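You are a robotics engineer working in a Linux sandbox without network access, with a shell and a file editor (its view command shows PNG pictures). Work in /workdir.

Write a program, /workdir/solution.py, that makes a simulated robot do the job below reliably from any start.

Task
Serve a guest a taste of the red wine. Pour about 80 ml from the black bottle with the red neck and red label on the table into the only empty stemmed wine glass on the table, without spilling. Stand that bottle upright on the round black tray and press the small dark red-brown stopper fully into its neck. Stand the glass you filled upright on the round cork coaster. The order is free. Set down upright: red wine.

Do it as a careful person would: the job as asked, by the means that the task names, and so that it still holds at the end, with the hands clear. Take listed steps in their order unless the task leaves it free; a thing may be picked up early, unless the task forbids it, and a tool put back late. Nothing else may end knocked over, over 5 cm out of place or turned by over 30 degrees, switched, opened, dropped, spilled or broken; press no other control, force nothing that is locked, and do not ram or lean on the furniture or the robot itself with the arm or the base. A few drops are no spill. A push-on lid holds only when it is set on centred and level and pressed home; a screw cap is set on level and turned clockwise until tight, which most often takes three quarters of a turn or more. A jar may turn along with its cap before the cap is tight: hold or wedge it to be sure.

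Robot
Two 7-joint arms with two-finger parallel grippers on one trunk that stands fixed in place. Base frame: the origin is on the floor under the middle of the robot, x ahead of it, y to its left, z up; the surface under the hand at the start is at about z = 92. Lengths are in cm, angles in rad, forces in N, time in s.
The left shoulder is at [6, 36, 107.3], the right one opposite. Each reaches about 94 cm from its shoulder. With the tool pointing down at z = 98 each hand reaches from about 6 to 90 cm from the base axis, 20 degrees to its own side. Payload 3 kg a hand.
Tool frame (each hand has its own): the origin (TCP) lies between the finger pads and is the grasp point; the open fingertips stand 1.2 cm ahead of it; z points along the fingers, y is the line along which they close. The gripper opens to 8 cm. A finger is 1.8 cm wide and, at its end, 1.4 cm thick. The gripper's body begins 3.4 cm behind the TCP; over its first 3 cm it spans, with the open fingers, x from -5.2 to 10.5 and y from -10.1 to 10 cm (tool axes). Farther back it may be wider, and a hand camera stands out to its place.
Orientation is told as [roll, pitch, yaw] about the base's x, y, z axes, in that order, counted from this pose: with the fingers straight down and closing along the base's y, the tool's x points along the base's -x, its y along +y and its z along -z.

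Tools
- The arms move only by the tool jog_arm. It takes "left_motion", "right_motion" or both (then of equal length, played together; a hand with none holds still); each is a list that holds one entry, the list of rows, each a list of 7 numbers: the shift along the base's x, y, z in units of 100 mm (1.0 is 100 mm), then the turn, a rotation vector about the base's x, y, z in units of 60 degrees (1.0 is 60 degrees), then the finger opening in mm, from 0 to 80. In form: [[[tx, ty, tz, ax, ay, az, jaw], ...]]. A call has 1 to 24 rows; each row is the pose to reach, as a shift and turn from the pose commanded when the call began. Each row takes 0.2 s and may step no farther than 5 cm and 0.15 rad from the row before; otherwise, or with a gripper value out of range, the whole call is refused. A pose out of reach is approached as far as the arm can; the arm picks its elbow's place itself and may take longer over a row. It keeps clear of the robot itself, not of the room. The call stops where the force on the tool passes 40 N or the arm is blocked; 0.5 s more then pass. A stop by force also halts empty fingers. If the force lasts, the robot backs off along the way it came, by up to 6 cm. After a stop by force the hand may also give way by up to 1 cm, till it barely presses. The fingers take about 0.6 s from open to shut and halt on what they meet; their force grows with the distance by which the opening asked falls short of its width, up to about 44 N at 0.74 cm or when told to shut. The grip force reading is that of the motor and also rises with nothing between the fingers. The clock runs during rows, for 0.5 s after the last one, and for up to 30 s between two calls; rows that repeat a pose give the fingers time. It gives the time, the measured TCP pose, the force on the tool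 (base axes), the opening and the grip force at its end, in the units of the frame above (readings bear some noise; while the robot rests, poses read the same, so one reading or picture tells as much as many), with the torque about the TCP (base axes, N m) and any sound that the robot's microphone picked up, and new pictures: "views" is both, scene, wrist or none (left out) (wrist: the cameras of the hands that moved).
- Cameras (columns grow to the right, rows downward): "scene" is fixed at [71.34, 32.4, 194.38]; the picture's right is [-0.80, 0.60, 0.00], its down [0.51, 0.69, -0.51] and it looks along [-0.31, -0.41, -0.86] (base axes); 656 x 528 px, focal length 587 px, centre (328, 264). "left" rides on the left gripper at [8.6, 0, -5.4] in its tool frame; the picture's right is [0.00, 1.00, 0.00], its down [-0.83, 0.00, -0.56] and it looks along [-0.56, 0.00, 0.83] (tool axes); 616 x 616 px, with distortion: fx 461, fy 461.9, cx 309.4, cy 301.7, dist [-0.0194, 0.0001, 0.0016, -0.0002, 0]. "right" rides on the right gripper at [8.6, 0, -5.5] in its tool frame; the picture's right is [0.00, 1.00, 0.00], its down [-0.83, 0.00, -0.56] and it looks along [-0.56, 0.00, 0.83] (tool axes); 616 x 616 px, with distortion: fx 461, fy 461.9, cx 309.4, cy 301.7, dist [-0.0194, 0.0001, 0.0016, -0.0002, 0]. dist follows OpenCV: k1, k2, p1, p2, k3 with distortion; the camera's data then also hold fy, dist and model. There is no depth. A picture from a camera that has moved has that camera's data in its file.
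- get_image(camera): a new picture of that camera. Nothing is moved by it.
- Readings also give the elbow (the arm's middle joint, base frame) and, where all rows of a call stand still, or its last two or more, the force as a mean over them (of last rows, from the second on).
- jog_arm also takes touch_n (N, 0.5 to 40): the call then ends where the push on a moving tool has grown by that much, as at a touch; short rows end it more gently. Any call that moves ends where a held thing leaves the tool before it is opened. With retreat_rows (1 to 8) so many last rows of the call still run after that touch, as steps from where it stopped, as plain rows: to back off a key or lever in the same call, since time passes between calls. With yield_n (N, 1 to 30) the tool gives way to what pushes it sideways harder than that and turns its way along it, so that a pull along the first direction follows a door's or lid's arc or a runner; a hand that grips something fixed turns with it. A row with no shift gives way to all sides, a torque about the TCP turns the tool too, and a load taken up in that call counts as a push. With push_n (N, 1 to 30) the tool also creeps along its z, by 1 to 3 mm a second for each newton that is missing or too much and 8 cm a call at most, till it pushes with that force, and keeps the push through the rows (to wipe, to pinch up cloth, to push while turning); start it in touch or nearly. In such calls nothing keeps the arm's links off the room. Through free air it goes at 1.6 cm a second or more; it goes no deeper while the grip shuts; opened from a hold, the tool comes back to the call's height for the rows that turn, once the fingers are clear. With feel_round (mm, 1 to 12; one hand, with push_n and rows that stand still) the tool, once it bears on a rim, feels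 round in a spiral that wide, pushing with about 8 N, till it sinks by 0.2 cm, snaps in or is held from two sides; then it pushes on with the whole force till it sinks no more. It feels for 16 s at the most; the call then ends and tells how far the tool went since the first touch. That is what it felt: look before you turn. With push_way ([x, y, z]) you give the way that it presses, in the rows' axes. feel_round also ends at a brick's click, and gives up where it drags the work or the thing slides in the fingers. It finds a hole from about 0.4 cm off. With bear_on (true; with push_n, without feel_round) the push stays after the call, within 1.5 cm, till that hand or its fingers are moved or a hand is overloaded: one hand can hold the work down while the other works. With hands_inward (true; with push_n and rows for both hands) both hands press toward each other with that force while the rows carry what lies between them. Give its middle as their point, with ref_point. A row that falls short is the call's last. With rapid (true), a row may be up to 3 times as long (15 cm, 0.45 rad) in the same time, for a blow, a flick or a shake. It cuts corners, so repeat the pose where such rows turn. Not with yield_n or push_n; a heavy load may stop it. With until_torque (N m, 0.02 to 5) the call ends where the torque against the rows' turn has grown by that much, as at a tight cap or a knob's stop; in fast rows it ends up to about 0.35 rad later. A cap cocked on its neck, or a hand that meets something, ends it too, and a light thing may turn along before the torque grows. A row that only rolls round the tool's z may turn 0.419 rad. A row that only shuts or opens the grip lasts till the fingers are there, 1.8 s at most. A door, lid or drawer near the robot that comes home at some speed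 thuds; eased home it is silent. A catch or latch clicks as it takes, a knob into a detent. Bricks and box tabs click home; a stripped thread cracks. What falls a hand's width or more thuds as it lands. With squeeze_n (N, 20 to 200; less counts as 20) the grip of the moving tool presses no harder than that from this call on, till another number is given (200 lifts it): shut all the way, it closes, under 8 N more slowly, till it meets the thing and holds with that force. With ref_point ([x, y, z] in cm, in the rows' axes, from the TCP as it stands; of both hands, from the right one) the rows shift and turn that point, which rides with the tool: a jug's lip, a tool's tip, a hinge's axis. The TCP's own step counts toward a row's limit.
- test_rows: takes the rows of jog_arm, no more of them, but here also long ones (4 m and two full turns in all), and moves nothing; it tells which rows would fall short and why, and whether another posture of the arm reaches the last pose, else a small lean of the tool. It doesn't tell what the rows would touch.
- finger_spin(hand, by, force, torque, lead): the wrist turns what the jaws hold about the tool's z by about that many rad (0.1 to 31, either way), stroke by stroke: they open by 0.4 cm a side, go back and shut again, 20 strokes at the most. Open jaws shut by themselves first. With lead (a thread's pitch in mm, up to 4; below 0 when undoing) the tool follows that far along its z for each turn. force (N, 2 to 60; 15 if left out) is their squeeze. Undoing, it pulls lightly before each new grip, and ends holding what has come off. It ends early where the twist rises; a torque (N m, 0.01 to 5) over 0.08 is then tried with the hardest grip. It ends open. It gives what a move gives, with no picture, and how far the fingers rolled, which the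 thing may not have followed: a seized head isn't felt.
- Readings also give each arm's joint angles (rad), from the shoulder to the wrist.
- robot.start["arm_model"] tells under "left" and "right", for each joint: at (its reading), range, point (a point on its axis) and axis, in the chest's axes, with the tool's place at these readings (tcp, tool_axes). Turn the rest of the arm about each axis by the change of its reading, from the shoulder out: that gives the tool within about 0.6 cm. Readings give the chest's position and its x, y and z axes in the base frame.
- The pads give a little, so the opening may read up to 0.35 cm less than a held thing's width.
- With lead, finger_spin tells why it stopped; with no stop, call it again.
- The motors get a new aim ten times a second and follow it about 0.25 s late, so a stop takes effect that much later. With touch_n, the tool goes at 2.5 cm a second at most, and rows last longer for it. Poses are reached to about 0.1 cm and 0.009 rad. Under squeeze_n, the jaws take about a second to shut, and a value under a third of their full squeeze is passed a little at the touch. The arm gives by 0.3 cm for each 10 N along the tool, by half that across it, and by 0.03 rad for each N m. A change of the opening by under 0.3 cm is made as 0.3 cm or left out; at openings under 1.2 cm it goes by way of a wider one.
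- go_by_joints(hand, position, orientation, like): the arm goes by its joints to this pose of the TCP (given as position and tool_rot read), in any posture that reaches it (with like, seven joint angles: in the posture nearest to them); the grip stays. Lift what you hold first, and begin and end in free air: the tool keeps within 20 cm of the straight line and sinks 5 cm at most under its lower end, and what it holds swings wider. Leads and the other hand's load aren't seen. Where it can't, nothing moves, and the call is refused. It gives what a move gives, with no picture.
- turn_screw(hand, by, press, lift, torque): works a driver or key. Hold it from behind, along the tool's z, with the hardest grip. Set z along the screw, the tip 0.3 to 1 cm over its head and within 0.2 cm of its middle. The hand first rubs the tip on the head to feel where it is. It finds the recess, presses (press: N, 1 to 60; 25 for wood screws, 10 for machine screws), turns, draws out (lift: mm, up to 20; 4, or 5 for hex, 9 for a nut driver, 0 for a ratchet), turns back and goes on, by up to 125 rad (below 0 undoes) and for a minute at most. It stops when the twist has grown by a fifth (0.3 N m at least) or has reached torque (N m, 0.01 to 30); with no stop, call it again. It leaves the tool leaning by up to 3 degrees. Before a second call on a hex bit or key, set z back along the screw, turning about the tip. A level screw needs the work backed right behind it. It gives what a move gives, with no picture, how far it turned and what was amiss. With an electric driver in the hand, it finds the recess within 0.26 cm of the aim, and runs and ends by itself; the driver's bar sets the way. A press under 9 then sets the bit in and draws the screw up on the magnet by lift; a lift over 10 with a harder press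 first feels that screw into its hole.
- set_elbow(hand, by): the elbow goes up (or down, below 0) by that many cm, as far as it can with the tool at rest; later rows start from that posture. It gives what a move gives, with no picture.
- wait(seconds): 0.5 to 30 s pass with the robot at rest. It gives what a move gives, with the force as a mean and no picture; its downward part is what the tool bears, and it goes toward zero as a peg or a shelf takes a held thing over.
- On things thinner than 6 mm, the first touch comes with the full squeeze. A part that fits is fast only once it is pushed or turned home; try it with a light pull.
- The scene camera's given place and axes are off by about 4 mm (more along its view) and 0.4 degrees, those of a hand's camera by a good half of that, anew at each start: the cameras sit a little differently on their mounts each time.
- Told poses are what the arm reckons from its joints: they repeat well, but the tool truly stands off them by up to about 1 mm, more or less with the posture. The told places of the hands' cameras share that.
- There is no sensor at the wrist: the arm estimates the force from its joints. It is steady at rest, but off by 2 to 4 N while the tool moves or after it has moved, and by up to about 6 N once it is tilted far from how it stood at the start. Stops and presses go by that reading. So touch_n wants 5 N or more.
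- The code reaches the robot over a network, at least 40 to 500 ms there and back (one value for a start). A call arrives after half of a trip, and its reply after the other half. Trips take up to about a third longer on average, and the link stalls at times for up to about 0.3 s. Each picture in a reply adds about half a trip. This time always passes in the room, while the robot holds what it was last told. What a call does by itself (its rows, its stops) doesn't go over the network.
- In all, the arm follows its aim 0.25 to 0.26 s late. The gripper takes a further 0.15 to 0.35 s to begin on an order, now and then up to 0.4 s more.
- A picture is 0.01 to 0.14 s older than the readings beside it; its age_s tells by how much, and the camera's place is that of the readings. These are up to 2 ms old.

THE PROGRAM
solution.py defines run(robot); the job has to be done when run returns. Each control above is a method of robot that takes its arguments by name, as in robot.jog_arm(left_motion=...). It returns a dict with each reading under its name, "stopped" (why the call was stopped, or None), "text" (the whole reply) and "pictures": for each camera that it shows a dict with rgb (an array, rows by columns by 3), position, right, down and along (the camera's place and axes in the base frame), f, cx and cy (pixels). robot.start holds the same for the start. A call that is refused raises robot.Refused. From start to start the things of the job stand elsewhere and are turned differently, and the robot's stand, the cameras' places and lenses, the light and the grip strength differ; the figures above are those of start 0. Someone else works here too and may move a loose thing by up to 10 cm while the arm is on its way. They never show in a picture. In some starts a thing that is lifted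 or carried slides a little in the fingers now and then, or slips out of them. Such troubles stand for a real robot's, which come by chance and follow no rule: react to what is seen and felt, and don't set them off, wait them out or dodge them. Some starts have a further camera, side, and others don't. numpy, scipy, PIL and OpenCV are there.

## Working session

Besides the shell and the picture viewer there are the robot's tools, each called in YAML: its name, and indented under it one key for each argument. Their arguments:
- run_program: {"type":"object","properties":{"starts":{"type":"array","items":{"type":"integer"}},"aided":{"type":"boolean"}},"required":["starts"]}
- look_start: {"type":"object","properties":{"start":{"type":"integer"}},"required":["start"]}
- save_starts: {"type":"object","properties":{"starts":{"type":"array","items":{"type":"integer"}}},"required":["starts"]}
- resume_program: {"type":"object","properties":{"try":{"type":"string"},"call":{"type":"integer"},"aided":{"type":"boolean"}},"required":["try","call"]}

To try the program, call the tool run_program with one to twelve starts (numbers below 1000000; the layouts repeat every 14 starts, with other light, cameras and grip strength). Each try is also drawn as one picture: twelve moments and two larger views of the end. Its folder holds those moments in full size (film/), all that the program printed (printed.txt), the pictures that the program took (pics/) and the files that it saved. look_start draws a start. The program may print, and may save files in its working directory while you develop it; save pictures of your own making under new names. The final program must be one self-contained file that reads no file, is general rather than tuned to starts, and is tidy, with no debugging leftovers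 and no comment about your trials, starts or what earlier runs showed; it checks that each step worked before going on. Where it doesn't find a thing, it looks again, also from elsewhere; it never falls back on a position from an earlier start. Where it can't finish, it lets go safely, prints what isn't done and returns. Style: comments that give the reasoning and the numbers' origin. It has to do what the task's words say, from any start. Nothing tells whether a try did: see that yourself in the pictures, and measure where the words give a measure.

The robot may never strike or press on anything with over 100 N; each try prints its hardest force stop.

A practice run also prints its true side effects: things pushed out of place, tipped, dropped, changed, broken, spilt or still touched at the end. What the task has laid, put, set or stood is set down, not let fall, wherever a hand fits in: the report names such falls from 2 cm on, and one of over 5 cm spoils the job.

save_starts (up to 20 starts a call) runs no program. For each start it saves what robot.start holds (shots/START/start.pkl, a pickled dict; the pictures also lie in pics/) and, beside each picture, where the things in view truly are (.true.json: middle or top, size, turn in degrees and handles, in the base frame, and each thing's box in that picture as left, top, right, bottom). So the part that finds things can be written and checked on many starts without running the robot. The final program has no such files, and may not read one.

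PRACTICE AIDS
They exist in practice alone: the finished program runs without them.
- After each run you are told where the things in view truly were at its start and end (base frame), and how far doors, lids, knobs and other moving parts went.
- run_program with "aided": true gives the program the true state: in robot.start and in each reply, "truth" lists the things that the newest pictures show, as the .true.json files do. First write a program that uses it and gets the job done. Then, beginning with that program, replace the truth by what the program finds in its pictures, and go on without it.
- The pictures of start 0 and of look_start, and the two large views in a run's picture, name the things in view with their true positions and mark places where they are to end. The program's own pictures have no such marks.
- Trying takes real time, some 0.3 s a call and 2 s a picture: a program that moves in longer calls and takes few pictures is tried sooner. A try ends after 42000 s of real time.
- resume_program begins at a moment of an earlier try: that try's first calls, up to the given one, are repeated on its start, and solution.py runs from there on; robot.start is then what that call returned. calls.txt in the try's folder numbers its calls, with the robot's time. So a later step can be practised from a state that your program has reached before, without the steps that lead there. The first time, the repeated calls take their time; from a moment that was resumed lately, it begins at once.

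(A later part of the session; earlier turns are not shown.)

```bash
cd /workdir/dev; cat src/d_room.py src/e_arm.py
```

```text
# ---------------------------------------------------------------- keeping clear

# The hand as spheres (x, y, z, radius) in the tool frame: fingers, palm, camera, wrist.
HAND_BALLS = np.array([
    [0, 5, 0, 1.3], [0, -5, 0, 1.3], [0, 7.6, -5.8, 2.6], [0, -7.6, -5.8, 2.6], [0, 3.5, -6, 2.8],
    [0, -3.5, -6, 2.8], [-3.3, 0, -5.8, 2.2], [9.2, 0, -6.2, 2.2], [0, 0, -13, 5], [0, 0, -20, 5.5]])
# The loose things as upright cylinders (bottom, top, radius).
BULK = {"glass": [(0, 9, 3.85), (9, GLASS_H, 4.3)], "stopper": [(0, STOPPER_H, 1.6)],
        "bottle": [(0, 23, BOTTLE_R), (23, BOTTLE_H + 1.7, 1.7)]}
WANTED_GAP = 4.0


def load_balls(name, height, up):
    """Spheres in the tool frame for a thing that is held at that height; up is its axis there."""
    return [np.append((level - height) * up, radius) for bottom, top, radius in BULK[name]
            for level in np.linspace(bottom + radius, max(top - radius, bottom + radius), 3)]


class Room:
    """What stands on the table, and ways between it."""

    def __init__(self, views, at, floor, shoulders):
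        """Carve the space over the table: a spot with bare wood or the tray behind it in some view is empty."""
        self.at, self.floor, self.shoulders = at, floor, shoulders
        self.cells = grid(AREA, 1.0)
        heights = np.arange(38.0)
        spots = at_height(np.repeat(self.cells[:, :, None], len(heights), 2), floor + heights)
        seen, empty = 0, False
        for view in views:
            pixels = view.project(spots)
            shown = sample(view.free, pixels) > 0.99
            bare = np.maximum(view.layer("wood"), view.cover(circle(at["tray"] + 1.2 * UP, 15.5)))
            seen, empty = seen + shown, empty | shown & (sample(blur(bare, 3), pixels) > 0.9)
        self.bare = ndimage.binary_erosion(empty[:, :, 0], iterations=4)
        full = (seen >= 2) & ~empty
        # High spots often have no table behind them; believe those that something below bears.
        borne = ndimage.binary_dilation(full[:, :, 12:16].any(2))
        full[:, :, 16:] = np.logical_and.accumulate(full[:, :, 16:] & borne[:, :, None], 2)
        full[:, :, :3] = False
        for name, radius in (("tray", 16), ("coaster", 8), ("stopper", 5), ("glass", 6.5), ("bottle", 6)):
            if name in at:
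                full[length(self.cells - at[name][:2]) < radius] = False
        self.distance = ndimage.distance_transform_edt(~full) if full.any() else np.full(full.shape, 99.0)

    def crowding(self, hand, name, poses, load=()):
        """A cost for how near the hand at these poses comes to anything but the named thing.

        The poses share their dip and roll; load holds further spheres in the tool frame.
        """
        balls = np.vstack([HAND_BALLS, *load])
        level, radii = balls[:, :3] @ aim(0, *poses[0, 4:]).T, balls[:, 3]
        ahead, left = toward(poses[:, 3:4]), toward(poses[:, 3:4] + 90)
        centres = poses[:, None, :3] + at_height(ahead * level[:, :1] + left * level[:, 1:2], level[:, 2])
        cells = np.moveaxis(centres - [AREA[0], AREA[2], self.floor], -1, 0)
        to_clutter = ndimage.map_coordinates(self.distance, cells, order=1, mode="nearest") - radii
        # The job's own things, and the other arm's upright first link, are known for sure.
        solids = [(foot, top, 0, radius) for other, foot in self.at.items() if other != name
                  for _, top, radius in BULK.get(other, [])]
        solids += [(place, 35, 0, 8.0) for other, place in self.shoulders.items() if other != hand]
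        if name == "stopper":               # only for it does a hand go as low as the tray's rim
            solids.append((self.at["tray"], 2.4, 13.6, 0.9))
        to_known = np.min([np.maximum(np.abs(length(centres[..., :2] - foot[:2]) - ring) - radius, centres[..., 2] - foot[2] - top)
                           for foot, top, ring, radius in solids], 0) - radii
        lack = [np.maximum(WANTED_GAP - gaps.min(1), 0) for gaps in (to_clutter, to_known)]
        return 0.3 * lack[0] ** 2 + lack[1] ** 2 + 50 * np.maximum(lack[1] - WANTED_GAP + 1, 0)

    def sites(self):
        """Places of bare table round the tray."""
        distance = length(self.cells - self.at["tray"][:2])
        clear = self.bare & (distance > 21) & (distance < 36) & (length(self.cells - self.at["coaster"][:2]) > 11)
        return self.cells[::3, ::3][clear[::3, ::3]]

    def route(self, hand, name, start, end, height):
        """Poses along the shortest roomy way from start to end, for a thing held at that height."""
        def poses_at(places):
            gone, left = length(places - start[:2]), length(places - end[:2])
            share = (gone / (gone + left + 1e-9))[:, None]
            return np.hstack([places, (start + share * (end - start))[:, 2:]])

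        places = self.cells.reshape(-1, 2)
        cost = 1 + self.crowding(hand, name, poses_at(places), load_balls(name, height, UP @ aim(*start[3:])))
        index = np.arange(len(places)).reshape(self.cells.shape[:2])
        inner = index[2:-2, 2:-2].ravel()
        steps = [(1, 0), (0, 1), (1, 1), (1, -1), (2, 1), (1, 2), (2, -1), (1, -2)]
        here = np.tile(inner, len(steps))
        there = np.concatenate([inner + dx * index.shape[1] + dy for dx, dy in steps])
        weights = length(places[here] - places[there]) * (cost[here] + cost[there])
        graph = sparse.csr_matrix((weights, (here, there)), shape=(len(places),) * 2)
        first, last = (inner[length(places[inner] - pose[:2]).argmin()] for pose in (start, end))
        previous = dijkstra(graph, directed=False, indices=last, return_predecessors=True)[1]
        nodes = [first]
        while nodes[-1] != last:
            nodes.append(previous[nodes[-1]])
        way = np.vstack([start[:2], places[nodes[1:-1]], end[:2]])
        way[1:-1] = ndimage.gaussian_filter1d(way, 1.5, axis=0, mode="nearest")[1:-1]
        poses = poses_at(way)
        poses[0], poses[-1] = start, end
        return poses


# ---------------------------------------------------------------- arms

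BENT_WRIST = 0.25       # rad of the sixth joint; a straighter wrist flips at the least turn


class Chain:
    """One arm's kinematics, to learn beforehand which poses it reaches and in what posture."""

    def __init__(self, start, hand):
        model = start["arm_model"][hand]
        chest, origin = np.array(start["chest axes"]).T, np.array(start["chest position"])
        self.rest, self.limits = np.array(model["at"]), np.array(model["range"]).T
        self.points = np.array(model["point"]) @ chest.T + origin
        self.axes = np.array(model["axis"]) @ chest.T
        self.tcp = chest @ np.array(model["tcp"]) + origin
        self.tool = chest @ np.array(model["tool_axes"]).T
        self.shoulder = self.points[0]
        self.side = np.sign(self.shoulder[1])

    def outward(self, xy):
        """The heading from the shoulder to a place."""
        return bearing(np.asarray(xy) - self.shoulder[:2])

    def forward(self, joints):
        rotation, shift, points, axes = np.eye(3), np.zeros(3), [], []
        for point, axis, angle in zip(self.points, self.axes, joints - self.rest):
            points.append(rotation @ point + shift)
            axes.append(rotation @ axis)
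            step = turn(axes[-1] * angle)
            rotation, shift = step @ rotation, step @ (shift - points[-1]) + points[-1]
        return rotation @ self.tcp + shift, rotation @ self.tool, np.array(points), np.array(axes)

    def balls(self, joints):
        """The hand and the forearm, which is 13 cm thick, as spheres: their centres and radii."""
        tcp, tool, points, _ = self.forward(np.asarray(joints))
        centres = np.vstack([tcp + HAND_BALLS[:, :3] @ tool.T, np.linspace(points[3], points[5], 6), points[6]])
        return centres, np.append(HAND_BALLS[:, 3], [6.5] * 7)

    def solve(self, pose, seed):
        """Joint angles near the seed for a pose, 0.15 rad or more from every stop; else None."""
        joints, wanted = np.array(seed, float), aim(*pose[3:])
        low, high = self.limits[0] + 0.15, self.limits[1] - 0.15
        low[1] = -0.8                       # the robot refuses to lay its elbow farther back
        low[3] = 0.6                        # the elbow straightens at 0.47 rad
        for _ in range(60):
            tcp, tool, points, axes = self.forward(joints)
            error = np.append((pose[:3] - tcp) / 30, turn_between(tool, wanted))
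            if np.abs(error).max() < 3e-3:
                return joints
            jacobian = np.vstack([np.cross(axes, tcp - points).T / 30, axes.T])
            step = jacobian.T @ np.linalg.solve(jacobian @ jacobian.T + 2e-3 * np.eye(6), error)
            joints = np.clip(joints + step * min(1, 0.3 / np.abs(step).max()), low, high)
        return None

    def posture(self, poses):
        """Joint angles for the first pose from which the arm can go on through the others; else None."""
        out = np.radians(self.outward(poses[0][:2])) * np.sign(self.axes[0, 2])
        way = np.vstack([poses[0], *(np.linspace(start, end, 6)[1:] for start, end in zip(poses, poses[1:]))])
        found = []
        # The wrist bent down (camera up or down), or folded to either side for level fingers.
        for wrist in ((0, 1.4, -2.9), (0, 1.4, 0), (-2.1, 1.3, -0.6), (2.1, 1.3, 0.6)):
            chain = [[out, 0.0, 0.0, 1.8, *wrist]]
            for pose in way:
                chain.append(self.solve(pose, chain[-1]))
                # A leap between two near poses means that the wrist would have to flip.
                if chain[-1] is None or len(chain) > 2 and np.abs(chain[-1] - chain[-2])[2::2].max() > 0.7:
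                    break
            else:
                # A twisted upper arm (third joint) lowers the elbow toward the table.
                chain = np.array(chain)
                strain = np.abs(chain[1:, [2, 4]]).max(0) @ [1.0, 0.3] + 0.8 * (chain[1:, 5].min() < BENT_WRIST)
                found.append((strain, chain[1]))
        return min(found, key=lambda item: item[0])[1] if found else None

    def entry(self, poses):
        """Where a joint move should end to begin these poses, and in what posture; else None.

        Joint moves don't go near full stretch; there they end short, and rows do the rest.
        """
        for short in (0, 8, 16):
            entry = poses[0] - [*(short * toward(self.outward(poses[0][:2]))), 0, 0, 0, 0]
            posture = self.posture([entry, *poses])
            if posture is not None and posture[3] > 0.9:
                return entry, posture
        return None


class Slipped(Trouble):
    """A held thing left the fingers."""


class NoWay(Trouble):
    """A long move can't be made."""


class Arms:
    """The robot's controls in terms of poses."""

    def __init__(self, robot):
        self.robot, self.readings = robot, robot.start
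        self.chains = {hand: Chain(robot.start, hand) for hand in HANDS}
        self.mounts = {hand: Mount(robot.start["pictures"][hand], self.tool(hand)) for hand in HANDS}
        self.pose = {hand: np.append(self.tool(hand)[0], [0, 90, 0]) for hand in HANDS}
        self.jaw = {hand: 80 for hand in HANDS}
        self.held = {hand: None for hand in HANDS}      # the opening, while it holds something
        self.snaps = 0                                  # heard so far

    def call(self, control, **arguments):
        try:
            self.readings = getattr(self.robot, control)(**arguments)
        except self.robot.Refused as refusal:
            raise Trouble(f"{control} was refused: {refusal}") from None
        self.snaps += "snap" in str(self.readings.get("heard"))
        return self.readings["stopped"]

    def tool(self, hand):
        return np.array(self.readings[hand + "_position"]), axes_of(self.readings[hand + "_tool_rot"])

    def opening(self, hand):
        return self.readings[hand + "_grip_width"]

    def view(self, hand, picture):
        return View(picture, self.tool(hand), self.opening(hand), self.mounts[hand])

    def look(self, hand, settle=True):
        if settle:
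            self.call("wait", seconds=0.5)
        return self.view(hand, self.robot.get_image(camera=hand)["pictures"][hand])

    def rows(self, hand, poses, origin):
        """Poses as jog_arm's rows: shifts in units of 10 cm, turns in units of 60 degrees."""
        return [[[*map(float, (pose[:3] - origin[0]) / 10),
                  *map(float, turn_between(origin[1], aim(*pose[3:])) / np.radians(60)), self.jaw[hand]]
                 for pose in poses]]

    def check_hold(self, hand):
        if self.held[hand] is not None and self.opening(hand) < self.held[hand] - 1.0:
            self.held[hand] = None
            raise Slipped(f"the {hand} hand lost its hold")

    def follow(self, hand, way, pace=3.0, spin=6.0, **options):
        """Move through poses, easing in and out, by at most pace cm and spin degrees a row.

        Returns whether a touch that was asked for ended the move.
        """
        way = np.vstack([np.append(self.tool(hand)[0], self.pose[hand][3:]), way])
        steps = np.diff(way, axis=0)
        effort = np.maximum(length(steps[:, :3]) / pace, np.abs(steps[:, 3:]).sum(1) / spin)
        effort = np.append(0, np.cumsum(effort + 1e-6))
        while effort[-1] > 0:
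            # A call has 24 rows, and easing makes the middle ones 1.5 times as long as the mean.
            reach = min(effort[-1], 16)
            share = np.linspace(0, 1, int(np.ceil(1.5 * reach)) + 1)[1:]
            marks = reach * share ** 2 * (3 - 2 * share)
            poses = np.stack([np.interp(marks, effort, values) for values in way.T], -1)
            stopped = self.call("jog_arm", **{hand + "_motion": self.rows(hand, poses, self.tool(hand))}, **options)
            place, axes = self.tool(hand)
            misses = [length(pose[:3] - place) + 20 * length(turn_between(axes, aim(*pose[3:]))) for pose in poses]
            self.pose[hand] = np.append(place, poses[np.argmin(misses)][3:]) if stopped or misses[-1] > 1.5 else poses[-1]
            if stopped and self.held[hand] is not None:
                self.call("wait", seconds=0.5)          # lets the jaws shut if they are empty
            self.check_hold(hand)
            if stopped and "touch_n" in options:
                return True
            if stopped or misses[-1] > 1.5:
                raise Trouble(f"the {hand} arm didn't get there: {stopped or 'it fell short'}")
            effort -= reach
        return False

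    def shift(self, hand, by, **options):
        return self.follow(hand, [self.pose[hand] + np.append(by, [0, 0, 0])], **options)

    def nudge(self, hand, pose):
        """One short row, counted from the last aim so that the arm's small errors don't add up."""
        origin = self.pose[hand][:3], aim(*self.pose[hand][3:])
        stopped = self.call("jog_arm", **{hand + "_motion": self.rows(hand, [pose], origin)})
        self.pose[hand] = pose
        self.check_hold(hand)
        if stopped:
            raise Trouble(f"the {hand} arm was stopped: {stopped}")

    def swing(self, hand, place, axes, posture, splits=2):
        """A move by the joints. One that the robot refuses as too sweeping is made in halves."""
        try:
            self.readings = self.robot.go_by_joints(hand=hand, position=place.tolist(),
                                                    orientation=rpy_of(axes).tolist(), like=posture.tolist())
        except self.robot.Refused:
            middle = (posture + self.readings[hand + "_joint angles"]) / 2
            halfway, turned = self.chains[hand].forward(middle)[:2]
            halfway[2] = (place[2] + self.tool(hand)[0][2]) / 2
            return (splits > 0 and self.swing(hand, halfway, turned, middle, splits - 1)
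                    and self.swing(hand, place, axes, posture, splits - 1))
        if self.readings["stopped"]:
            self.pose[hand] = pose_of(*self.tool(hand))
            raise Trouble(f"the {hand} arm was stopped: {self.readings['stopped']}")
        return True

    def barred(self, hand, posture):
        """Whether a joint move to that posture would graze the other arm."""
        other = other_hand(hand)
        fixed, radii = self.chains[other].balls(self.readings[other + "_joint angles"])
        gaps = [(length(self.chains[hand].balls(joints)[0][:, None] - fixed) - radii[:, None] - radii).min()
                for joints in np.linspace(self.readings[hand + "_joint angles"], posture, 16)]
        return min(gaps) < min(gaps[0], 0)

    def travel(self, hand, poses):
        """Go through free air to the first pose, in a posture that suits all of them."""
        entry, posture = self.chains[hand].entry(poses) or (None, None)
        if entry is None or self.barred(hand, posture) or not self.swing(hand, entry[:3], aim(*entry[3:]), posture):
            self.pose[hand] = pose_of(*self.tool(hand))
            raise NoWay(f"the {hand} arm finds no way to {np.round(poses[0][:3])}")
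        self.pose[hand] = entry
        if length(entry - poses[0]) > 1:
            self.follow(hand, poses[:1])

    def settle(self, hand, xy):
        """Take out the 1 mm by which the arm misses its aim, going by its own readings."""
        for _ in range(4):
            miss = xy - self.tool(hand)[0][:2]
            if length(miss) < 0.04:
                break
            self.nudge(hand, self.pose[hand] + [*(0.7 * miss), 0, 0, 0, 0])
        self.pose[hand] = pose_at(self.tool(hand)[0], self.pose[hand])

    def push(self, hand, force, rows):
        """Press straight down and ease off again. Returns the TCP's height under the push."""
        before = self.readings[hand + "_wrist_force"][2]
        self.stand(hand, rows, push_n=force, push_way=[0, 0, -1])
        height = self.tool(hand)[0][2]
        # The push stays after the call, the aim lying 0.55 mm under the tool for each newton.
        self.pose[hand] = pose_at(self.tool(hand)[0], self.pose[hand])
        ease = 0.055 * np.clip(self.readings[hand + "_wrist_force"][2] - before, 0, force)
        self.nudge(hand, self.pose[hand] + [0, 0, ease, 0, 0, 0])
        self.pose[hand] = pose_at(self.tool(hand)[0], self.pose[hand])
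        return height

    def stand(self, hand, rows, **options):
        """Rows that keep the pose: time for the fingers, or for a push."""
        return self.call("jog_arm", **{hand + "_motion": [[[0, 0, 0, 0, 0, 0, self.jaw[hand]]] * rows]}, **options)

    def grip(self, hand, squeeze, width):
        """Shut the jaws on something of that width; they open again if it isn't there."""
        self.jaw[hand] = 0
        self.stand(hand, 3, squeeze_n=squeeze)
        if abs(self.opening(hand) - width) > 0.5:
            found = self.opening(hand)
            self.release(hand)
            raise Trouble(f"the {hand} jaws shut to {found} cm, not to {width} cm")
        self.held[hand] = self.opening(hand)

    def release(self, hand):
        self.jaw[hand], self.held[hand] = 80, None
        for _ in range(3):
            self.stand(hand, 2)
            if self.opening(hand) > 7.85:
                break
```

```bash
cd /workdir/dev; cat src/f_pour.py
```

```text
# ---------------------------------------------------------------- pouring

SERVING, SHORTFALL = 80.0, 7.0      # ml; a glass that lacks more than that is topped up
# The mouth's way: tilt, how far ahead and left of the glass's axis, and height. It comes in
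# over the rim before any wine can run, and stays a little short because the stream arcs
# forward. All along, the neck clears the glass by 1 cm and the foot the tray's rim by 3.
MOUTH_WAY = np.array([(0, -2, -13.6, 37.6), (30, -1, -6, 36), (55, 0, -0.8, 28), (70, 0, -0.6, 25.4), (90, 0, -0.6, 24.2)])
BODY_GRIP = 12.6    # about the filled bottle's centre of mass; the palm then clears the tray's rim
DRY_TILT = 75.0     # even a full bottle keeps its wine up to about 80 degrees
EYE_LEVEL = 12.9    # just over the wine's surface, which then shows as a line
NECK = [[(27.2, 1.52), (BOTTLE_H, 1.52)], [(BOTTLE_H, 0.95)]]       # from the red foil up, and the bore


class Gauge:
    """Reads the wine in the glass from how far up the bowl has darkened."""

    def __init__(self, view, foot, held):
        self.held = held        # what the glass is known to hold
        self.heights = np.arange(9.6, 15, 0.04)
        radii = np.interp(self.heights, *np.transpose(GLASS_BOWL))
        across = at_height(toward(bearing(foot - view.eye) + 90), 0.0)
        spread = radii[:, None] * np.linspace(-0.75, 0.75, 61)
        self.points = foot + self.heights[:, None, None] * UP + spread[..., None] * across
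        self.empty = self.light(view)
        # Where the room behind the bowl is as dark as wine, nothing can be told.
        self.weight = ramp(self.empty, 3.6, 4.3)

    def light(self, view):
        return sample(blur(view.log.mean(2), 1.0), view.project(self.points))

    def read(self, view, resting):
        """The dark edge lies 1.5 mm under a resting surface, which glints, and 1 mm over a churned one."""
        darker = ramp(self.empty - self.light(view), 0.2, 0.6)
        votes = ((darker - 0.5) * self.weight).mean(1)
        edge = self.heights[np.append(0, np.cumsum(votes))[:-1].argmax()]
        amount = max(np.interp(edge + (0.15 if resting else -0.1), *CAPACITY.T), self.held)
        if resting:
            self.held = amount
        return amount


class Pour:
    """The right hand tilts the bottle to the left over the glass; the left hand's camera watches."""

    def __init__(self, job):
        self.job, self.arms = job, job.arms
        self.slid = 0.0         # how far the bottle has sunk between the pads
        # With level fingers the right wrist rolls freely only when turned some 38 degrees outward.
        self.heading = self.arms.chains["right"].outward(job.at["tray"][:2] + [0, -6]) - 38

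    @property
    def tilt(self):
        return 180 - self.arms.pose["right"][5]

    @property
    def mouth(self):
        """The mouth in the right tool's frame; the pads grip 5 mm short of the bottle's axis."""
        return np.array([BOTTLE_H - BODY_GRIP - self.slid, 0, 0.5])

    def pose(self, tilt):
        ahead, left, height = (np.interp(tilt, MOUTH_WAY[:, 0], values) for values in MOUTH_WAY.T[1:])
        mouth = self.job.at["glass"] + at_height(ahead * toward(self.heading) + left * toward(self.heading + 90), height)
        return np.append(mouth - aim(self.heading, 0, 180 - tilt) @ self.mouth, [self.heading, 0, 180 - tilt])

    def tilt_to(self, tilt, spin=4.0):
        way = [self.pose(angle) for angle in np.linspace(self.tilt, tilt, 20)[1:]]
        self.arms.follow("right", way, pace=spin / 2, spin=spin)

    def take_bottle(self):
        """Grasp the bottle round its body with level fingers, coming from behind."""
        job, arms = self.job, self.arms

        def pose(back, height=BODY_GRIP):
            return np.append(job.at["bottle"] + at_height(-back * toward(self.heading), height), [self.heading, 0, 180])

        planned = job.at["bottle"]
        job.overlook("left", "tray")
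        job.go("right", [pose(8, TRANSIT - 4), pose(8), pose(0.5), self.pose(45), self.pose(90)])
        arms.follow("right", [pose(8)], pace=4.5)
        job.confirm("left", "tray", "glass", "bottle")
        if length(job.at["bottle"] - planned) > 1.5:
            raise Trouble("the bottle was moved")
        # The body fills the jaws to 2.5 mm a side, so this hand's own camera has the last word.
        view = arms.look("right", settle=False)
        job.at["bottle"] = refine([view], [[(0, BOTTLE_R), (21, BOTTLE_R)]], job.at["bottle"], 0.7)[0]
        job.note("bottle", job.at["bottle"], 0, True)
        arms.follow("right", [pose(6)])
        if arms.follow("right", [pose(0.5)], pace=1.0, touch_n=7):
            raise Trouble("the hand met the bottle on its way round it")
        arms.grip("right", 200, 2 * BOTTLE_R)
        job.load["right"] = "bottle", BODY_GRIP, arms.pose["right"].copy()

    def watch(self):
        """Bring the left camera to the wine's level, 27 cm from the glass; at a dip of 32 it looks level."""
        job, arms, choices = self.job, self.arms, []
        # From 60 degrees to the right, the dark bottle is never behind the wine.
        for offset in (-60, -52, -68, -44, -76):
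            heading = self.heading + offset
            eye = job.at["glass"] + at_height(-27 * toward(heading), EYE_LEVEL)
            pose = np.append(eye - aim(heading, 32, 0) @ arms.mounts["left"].place, [heading, 32, 0])
            way = [pose + [0, 0, 26, 0, 0, 0], pose]
            if arms.chains["left"].entry(way):
                choices.append((job.room.crowding("left", None, pose[None])[0] + abs(offset + 60) / 8, way))
        if not choices:
            raise Trouble("the left camera can't be brought beside the glass")
        way = min(choices, key=lambda choice: choice[0])[1]
        arms.travel("left", way)
        arms.follow("left", way[1:], pace=4.0)

    def check(self):
        """Look whether the glass is in its place and the bottle has slid. Returns the view and the glass's foot in it."""
        job, view = self.job, self.arms.look("left")
        foot, fit = refine([view], THINGS["glass"]["parts"], job.at["glass"], 0.8, free_height=True)
        job.note("glass", foot, fit, True)
        if fit < 0.2:
            raise Trouble("the glass isn't where it was stood")
        place, axes = self.arms.tool("right")
        base = place + axes @ self.mouth - BOTTLE_H * axes[:, 0]
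        # Sideways, the search allows for the hand's give under the load and for the camera's error.
        slides, aside = np.arange(-1.5, 5.5, 0.1), grid((-0.6, 0.65, -0.75, 0.8), 0.15).reshape(-1, 1, 2)
        shifts = (aside @ axes[:, 1:].T - slides[:, None] * axes[:, 0]).reshape(-1, 3)
        foil = base + np.linspace(27.8, 31.8, 9)[:, None] * axes[:, 0]
        red = sample(view.layer("red"), view.project(foil + shifts[:, None])).mean(1)
        score = red * edge_fit([view], NECK, base, shifts, axes[:, [1, 2, 0]])
        slide = slides[score.argmax() % len(slides)]
        job.note("slide", np.append(slide, shifts[score.argmax()] @ axes), score.max(), True)
        if score.max() < 0.05:
            raise Trouble("the bottle's neck isn't where the hand should hold it")
        # The tilted neck points at the camera, so small slides can't be told from noise.
        if abs(slide) > 1.0:
            self.slid = max(self.slid + slide, 0.0)
            job.load["right"] = "bottle", BODY_GRIP + self.slid, job.load["right"][2]
        return view, foot

    def flow(self, gauge):
        """Tilt on by the gauge's readings, till the wine on its way will make up the serving."""
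        arms, job, times, amounts = self.arms, self.job, [], []
        while self.tilt < 98:               # steeper, it would glug and splash; by then it has run dry
            amounts.append(gauge.read(arms.look("left", settle=False), resting=False))
            times.append(arms.readings["clock"])
            cycle = min(np.diff(times)[-3:], default=1.0)
            # The surface heaves by several ml, so a line is laid through the last 5.5 s of readings.
            since = np.array(times) - times[-1]
            recent = since > -max(5.5, 2.5 * cycle)
            rate, job.poured = (np.polyfit(since[recent], np.array(amounts)[recent], 1) if recent.sum() > 2
                                else (0.0, amounts[-1]))
            job.note("flow", np.array([times[-1], self.tilt, amounts[-1], job.poured, rate, cycle]), 0, True)
            # Wine goes on coming for 1 s and 2 network trips; a cycle takes 0.7 s and 2.5 trips.
            spare = (SERVING - job.poured) / max(rate, 0.5) - (0.5 + 0.8 * cycle)
            if spare < cycle:
                time.sleep(max(spare, 0))
                return
            # Each degree sets some 60 ml free. The stream (ml/s) is thinned toward the end,
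            # and till it starts the bottle creeps on by 0.4 degrees a second.
            wanted = np.clip((SERVING - job.poured) / 6, 2, 5) if job.poured > 2 else 10
            step = np.clip(cycle * (0.04 * (wanted - rate) + rate / 60), -0.7, 0.9)
            arms.nudge("right", self.pose(self.tilt + step))
        job.dry = True

    def fill(self):
        """Pour, let the wine come to rest and read it; top it up if it falls short."""
        job, resume = self.job, DRY_TILT
        self.tilt_to(DRY_TILT, spin=3.0)
        self.check()
        self.tilt_to(DRY_TILT)
        gauge = Gauge(*self.check(), job.poured)
        while not job.served:
            self.tilt_to(resume, spin=0.7)      # any faster, a wave would spurt from the mouth
            self.flow(gauge)
            resume = self.tilt - 1.5
            self.tilt_to(DRY_TILT, spin=8.0)
            self.arms.call("wait", seconds=2)
            job.poured = gauge.read(self.arms.look("left"), resting=True)
            job.note("poured", np.array([job.poured]), 0, True)

    def run(self):
        job, arms = self.job, self.arms
        self.take_bottle()
        self.watch()
        arms.follow("right", [self.pose(0)], pace=1.0)
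        self.check()
        if self.slid > 3:                   # so far off its middle, the bottle would pry the jaws open
            raise Slipped(f"the bottle slid {self.slid:.1f} cm through the fingers")
        try:
            self.fill()
        finally:
            if job.poured > 10:
                job.sought["glass"] = filled_glass(job.poured)
            if arms.held["right"] is not None:
                self.tilt_to(0)
        self.check()
        job.put("right")
        job.rise("left")
        job.confirm("left", "tray", "glass", "bottle")
```

```bash
cd /workdir/dev; sed -n 1,320p src/g_job.py
```

```text
# ---------------------------------------------------------------- the job

# How each thing is taken from above.
#   height: of the TCP; width: what the jaws then read; touch: the force that ends a set-down.
#   looks: places (back, up) from the grasp where the hand stops to look on its way in.
# The glass is taken just under its rim, where it is narrow enough for the 8 cm jaws,
# and only with 25 N. The camera is on top there, so that it looks down on the rim.
GRIPS = {
    "glass": dict(hands=("left", "right"), height=GLASS_H - 0.7, dips=(60, 75, 45, 35), roll=180,
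                  squeeze=25, width=7.35, touch=5, looks=[(0, 14), (0, 4.5)]),
    "bottle": dict(hands=("right", "left"), height=29.5, dips=(15,), roll=180,
                   squeeze=200, width=3.0, touch=10, looks=[(4, 8), (4, 0)]),
    "stopper": dict(hands=("left", "right"), height=STOPPER_H - 0.6, dips=(90, 80, 100, 70), roll=0,
                    squeeze=200, width=3.1, touch=5, looks=[(0, 20), (0, 6.9)]),
}
SUPPORT = {"tray": TRAY_FLOOR, "coaster": COASTER_H}
TRANSIT = 46.0      # TCP height for long moves: they may sink 5 cm, and the hand still clears the bottle
CARRY = 4.5         # a carried foot passes over the tray's 2.4 cm rim, yet hasn't far to fall
MOVED_BY = 13.0     # others move a thing by 10 cm at most
# Where glass and bottle stand on the tray (ahead, left of its middle, as the pouring hand
# sees it). The floor has 12.6 cm radius, and the 20 cm wide palms need 14 cm between them.
ON_TRAY = {"glass": (1.0, 7.6), "bottle": (-1.0, -6.0)}
WITHIN_TRAY = 8.5   # so far from the middle, the bottle's foot is still wholly on the tray's floor
ON_COASTER = 1.0    # and the glass's foot wholly on the coaster
ROUNDS, SURVEYS = 12, 5     # the most that one step may take
HOVER = 3.5         # the plug's tip over the mouth; from there the camera sees both
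MOUTH = [[(33.3, 0.95)], [(32.85, 1.6), (33.15, 1.55), (33.35, 1.35)]]      # the black bore and the lip
FINGERTIP = 1.2     # ahead of the TCP
LYING_GRIP = 1.8    # TCP height at a fallen stopper; the tilted fingertips then clear the table by 3 mm


class Job:
    def __init__(self, robot):
        self.arms = Arms(robot)
        self.at = {}                        # each thing's foot
        self.floor = TABLE_Z
        self.room = None
        self.surveys, self.unsure = 0, True
        self.sought = dict(THINGS)          # how each thing looks by now
        self.load = {}                      # hand: (thing, the height it is held at, the pose it was lifted from)
        self.grasp, self.failed = None, []  # the latest grasp planned, and those that came to nothing
        self.poured, self.dry, self.corked = 0.0, False, False

    @property
    def served(self):
        return self.poured > SERVING - SHORTFALL or self.dry

    def off(self, name, target):
        """How far a thing stands from the middle of the tray or coaster."""
        return length(self.at[name][:2] - self.at[target][:2]) if name in self.at and target in self.at else np.inf

    # ------------------------------------------------------------ looking

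    def survey(self):
        """Look at the whole table from above; each further survey looks from other places."""
        arms, z = self.arms, self.floor + TRANSIT
        aside = 6 * toward(130 * self.surveys) * (self.surveys > 0)
        views = {hand: [] for hand in HANDS}
        if self.surveys == 0:
            views = {hand: [arms.view(hand, arms.robot.start["pictures"][hand])] for hand in HANDS}
        else:
            self.park("right")
        self.surveys += 1
        for hand, x, y, heading, dip in (("left", 46, 24, 0, 70), ("right", 46, -22, 0, 70), ("right", 66, -26, 0, 54),
                                         ("left", 66, 24, 0, 54), ("left", 62, 0, -20, 54)):
            self.go(hand, [np.array([x + aside[0], y + aside[1], z + 2, heading, dip, 180])])
            views[hand].append(arms.look(hand, settle=False))
            if (hand, x) == ("right", 66):
                self.park("right")
        for hand in HANDS:
            arms.mounts[hand].calibrate(views[hand])
        views = views["left"] + views["right"]
        for name in self.sought:
            if not self.seek(name, views):
                raise Trouble(f"the {name} wasn't found")
            if name == "tray" and self.room is None:
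                # Triangulation is good to 0.5 cm, so only a clear difference overrules the told height.
                seen = refine(views, THINGS[name]["parts"], self.at[name], 2.5, free_height=True)[0]
                if abs(seen[2] - self.floor) > 1.0:
                    self.floor, self.at[name] = seen[2], seen
        self.room = Room(views, self.at, self.floor, {hand: arms.chains[hand].shoulder for hand in HANDS})
        self.unsure = False

    def seek(self, name, views):
        """Find a thing near its last place or, if it still looks as it did at first, anywhere."""
        if name in self.at:
            if self.locate(name, views):
                return True
            # The survey's views may miss what was set down near the robot.
            own = self.overlook(self.free_for(name), name)
            if self.locate(name, [own]) or name == "stopper" and self.rest_of_stopper([own, *views], 50):
                return True
        return self.sought[name] is THINGS[name] and self.locate(name, views, anywhere=True)

    def ground(self, xy):
        """The height of what a thing standing at this place stands on."""
        for name, radius in (("tray", 12.6), ("coaster", 5.0)):
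            if name in self.at and length(xy - self.at[name][:2]) < radius:
                return self.floor + SUPPORT[name]
        return self.floor

    def locate(self, name, views, anywhere=False):
        """Find a thing in these views, near its last place or anywhere, and note where it is."""
        thing, box, floor, taken = self.sought[name], AREA, self.floor, []
        if not anywhere:
            x, y, floor = self.at[name]
            box = (x - MOVED_BY, x + MOVED_BY, y - MOVED_BY, y + MOVED_BY)
            taken = [self.at["bottle"]] if name == "glass" else []
        foot, score = find(views, thing, floor, box, taken)
        if name not in SUPPORT and self.ground(foot[:2]) != floor:
            foot = refine(views, thing["parts"], at_height(foot[:2], self.ground(foot[:2])))[0]
        found = score >= thing["least"]
        self.note(name, foot, score, found)
        if found:
            self.at[name] = foot
        return found

    def rest_of_stopper(self, views, reach):
        """Find the stopper however it lies, and note where. Returns its tilt and heading, or None."""
        score, foot, *rest = find_rest(views, self.ground, self.at["stopper"], reach, self.at["bottle"])
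        self.note("rest", np.append(foot, rest), score, score > 0.45)
        if score < 0.45:                    # a true fit gives 0.65 or more
            return None
        self.at["stopper"] = foot
        return rest

    def note(self, *a): pass

    def park(self, hand):
        """Swing an idle arm out to its own side."""
        chain = self.arms.chains[hand]
        heading = 62.0 * chain.side
        pose = np.array([*(chain.shoulder[:2] + 40 * toward(heading)), self.floor + TRANSIT, heading, 60, 180])
        if length(pose[:3] - self.arms.tool(hand)[0]) > 2:
            self.arms.travel(hand, [pose])

    def go(self, hand, way):
        """Travel to the start of a way; if the other arm bars the move, it is parked first."""
        try:
            self.arms.travel(hand, way)
        except NoWay:
            if other_hand(hand) in self.load:
                raise
            self.rise(other_hand(hand))
            self.park(other_hand(hand))
            self.arms.travel(hand, way)

    def free_for(self, name):
        """The hand that looks best at a thing's place; the other one is taken out of its way."""
        hand = "left" if self.at[name][1] > -12 else "right"
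        self.park(other_hand(hand))
        return hand

    def overlook(self, hand, name):
        """A slanting view of a thing's place, in which a bowl doesn't hide what it stands on."""
        chain, xy = self.arms.chains[hand], self.at[name][:2]
        # The hand stays on its own side, so that the other one can work there meanwhile.
        for offset, distance in product((-45, -25, -65, 0, 25, -90, 50), (20, 28)):
            heading = chain.outward(xy) + offset * chain.side
            pose = np.array([*(xy - distance * toward(heading)), self.floor + TRANSIT + 4, heading, 90, 0])
            if length(pose[:3] - self.arms.tool(hand)[0]) < 1.5:
                return self.arms.look(hand, settle=False)
            if chain.entry([pose]):
                self.go(hand, [pose])
                return self.arms.look(hand)
        raise Trouble(f"the {hand} camera can't be brought over the {name}")

    def confirm(self, hand, target, *names):
        """Look at the tray or coaster and at what should stand on it."""
        view = self.overlook(hand, target)
        for name in (target, *names):
            if not self.locate(name, [view]):
                raise Trouble(f"the {name} isn't to be seen where it was")

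    # ------------------------------------------------------------ taking and setting down

    def stances(self, hand, name, foot):
        """The poses within reach that hold a thing with its foot there, each with its cost."""
        grip, chain, found = GRIPS[name], self.arms.chains[hand], []
        # The fingers point outward from the shoulder, turned by an offset. The wrist has
        # most freedom with level fingers turned by 40 degrees, and with steep ones by 15.
        offsets = np.arange(-90.0, 91, 15) if name == "stopper" else np.arange(-60.0, 61, 15)
        easiest = (40 if name == "bottle" else 15) * chain.side
        for dip in grip["dips"]:
            poses = np.array([[*(foot + grip["height"] * UP), chain.outward(foot[:2]) + offset, dip, grip["roll"]]
                              for offset in offsets])
            costs = self.room.crowding(hand, name, poses) + ((offsets - easiest) / 40) ** 2 + abs(dip - grip["dips"][0]) / 30
            for failed in self.failed:
                costs += 3 * (length(poses - failed) < 8)
            for cost, pose in zip(costs, poses):
                joints = chain.posture([pose]) if cost < 40 else None
                if joints is not None:
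                    found.append((cost + 5 * (joints[5] < BENT_WRIST) + 3 * abs(joints[2]), pose))
        return found

    def approach(self, name, pose):
        """The way in to a grasp: a pose at transit height, then those for looking."""
        way = [pose + [*(-back * toward(pose[3])), up, 0, 0, 0] for back, up in GRIPS[name]["looks"]]
        return [pose_at(at_height(way[0][:2], self.floor + TRANSIT), pose)] + way

    def plan(self, name, goal):
        """A hand and the poses by which it takes a thing and brings it over the goal."""
        over, plans = at_height(goal[:2], max(goal[2], self.floor + CARRY)), []
        for hand in GRIPS[name]["hands"]:
            grasps, ends = self.stances(hand, name, self.at[name]), self.stances(hand, name, over)
            pairs = [(cost + more, grasp, end) for cost, grasp in grasps for more, end in ends if grasp[4] == end[4]]
            for cost, grasp, end in sorted(pairs, key=lambda pair: pair[0])[:40]:
                way = [self.approach(name, grasp)[0], grasp, end]
                if self.arms.chains[hand].entry(way):
                    plans.append((cost, hand, way))
                    break
            if plans and plans[0][0] < 8:       # roomy enough: the second hand needn't be asked
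                break
        if not plans:
            raise Trouble(f"no hand can bring the {name} to its place")
        return min(plans, key=lambda plan: plan[0])[1:]

    def take(self, name, goal):
        """Grasp a thing, looking again and again on the way in.

        Returns the hand that holds it and the pose that would hold it over the goal.
        """
        arms, grip = self.arms, GRIPS[name]
        for _ in range(4):
            hand, way = self.plan(name, goal)
            if name == "bottle":
                self.overlook(other_hand(hand), "tray")     # a held bottle hides the tray from its own camera
            else:
                self.park(other_hand(hand))
            self.grasp = way[1]
            self.go(hand, way)
            if self.home_in(hand, name, way[1]):
                arms.grip(hand, grip["squeeze"], grip["width"])
                self.load[hand] = name, grip["height"], arms.pose[hand].copy()
                if self.sought[name] is THINGS["glass"]:
                    self.sought[name] = MOVED_GLASS
                return hand, way[-1]
            self.rise(hand)
        raise Trouble(f"the {name} keeps moving")

    def home_in(self, hand, name, grasp):
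        """Bring the open jaws round a thing; False if it has moved so far that a new plan is due."""
        def grasp_now():
            return np.append(self.at[name] + GRIPS[name]["height"] * UP, grasp[3:])

        last = len(GRIPS[name]["looks"])
        for stage in [*range(last), last, last, last]:
            before = self.at[name]
            pose = self.approach(name, grasp_now())[stage]
            if length(pose[:3] - self.arms.pose[hand][:3]) > 0.1:
                self.arms.follow(hand, [pose])
            if not self.locate(name, [self.arms.look(hand)]):
                raise Trouble(f"the {name} isn't to be seen under the hand")
            if length(self.at[name][:2] - grasp[:2]) > 2.5:
                return False
            if stage == last and length(self.at[name] - before) < 0.2:
                break
        if self.arms.follow(hand, [self.approach(name, grasp_now())[last], grasp_now()], pace=1.0, touch_n=7):
            raise Trouble(f"the hand met something on its way round the {name}")
        return True

    def rise(self, hand):
        """Take an empty hand up to transit height; level fingers first draw back from what is between them."""
        arms, chain, pose = self.arms, self.arms.chains[hand], self.arms.pose[hand]
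        if pose[2] > self.floor + TRANSIT - 1:
            return
        if pose[4] < 30:
            pose = pose - [*(7 * toward(pose[3])), 0, 0, 0, 0]
            arms.follow(hand, [pose])
        # Far out, the arm only gets that high by coming in as well, once it is over the bottle's top.
        for inward in (0, 4, 8, 12, 16, 20):
            top = pose_at(at_height(pose[:2] - inward * toward(chain.outward(pose[:2])), self.floor + TRANSIT), pose)
            joints = chain.solve(top, arms.readings[hand + "_joint angles"])
            if joints is not None and joints[3] > 0.9:
                break
        arms.follow(hand, [pose_at(at_height(pose[:2], max(pose[2], top[2] - 8)), pose), top], pace=4.5)

    def sag(self, hand):
        """How far the load has sunk in the fingers since it was grasped, by the hand's own camera."""
        name = self.load[hand][0]
        view, height = self.arms.look(hand, settle=False), GRIPS[name]["height"]
        # The bottle's neck is so near the camera that its edges are sought in a coarser picture.
        factor, play = (2, 0.3) if name == "bottle" else (1, 0.15)
        sags = np.arange(-1.5, BULK[name][-1][1] - height + FINGERTIP, 0.07)
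        aside = at_height(grid((-play, play + 0.01, -play, play + 0.01), 0.15).reshape(-1, 1, 2), 0.0)
        fit = edge_fit([view.shrunk(factor)], self.sought[name]["parts"], view.tool[0] - height * UP,
                       (aside - sags[:, None] * UP).reshape(-1, 3))
        sag = sags[fit.argmax() % len(sags)]
        self.note("sag", np.array([sag]), fit.max(), True)
        return sag

    def lift(self, hand, to):
        """Lift the load till its foot is at that height, and see that it has come along."""
        name, height, origin = self.load[hand]
        self.arms.shift(hand, (to + height - self.arms.pose[hand][2]) * UP, pace=1.0)
        sag = self.sag(hand)
        self.load[hand] = name, height + sag, origin
        if sag > 1.2:
            raise Slipped(f"the {name} slid {sag:.1f} cm through the fingers")

    def carry(self, hand, end, short=0.0):
        """Take the load to a pose, or to that far short of it, round whatever stands in the way."""
        name, height, _ = self.load[hand]
        way = self.room.route(hand, name, self.arms.pose[hand], end, height)
        way = way[length(way[:, :2] - end[:2]) >= short]
        if len(way):
            self.arms.follow(hand, way, pace=2.5, spin=4.0)

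    def sink(self, hand):
        """Lower the load till it touches; the move ends 1 cm under the table's top had nothing slid."""
        name, _, origin = self.load[hand]
        lowest = self.floor - 1.0 + origin[2] - self.ground(origin[:2])
        return self.arms.shift(hand, (lowest - self.arms.pose[hand][2]) * UP, pace=0.45, touch_n=GRIPS[name]["touch"])

    def put(self, hand):
        """Sink the load till it stands, let go and withdraw."""
        arms = self.arms
        name, height, _ = self.load[hand]
        xy = arms.pose[hand][:2]
```

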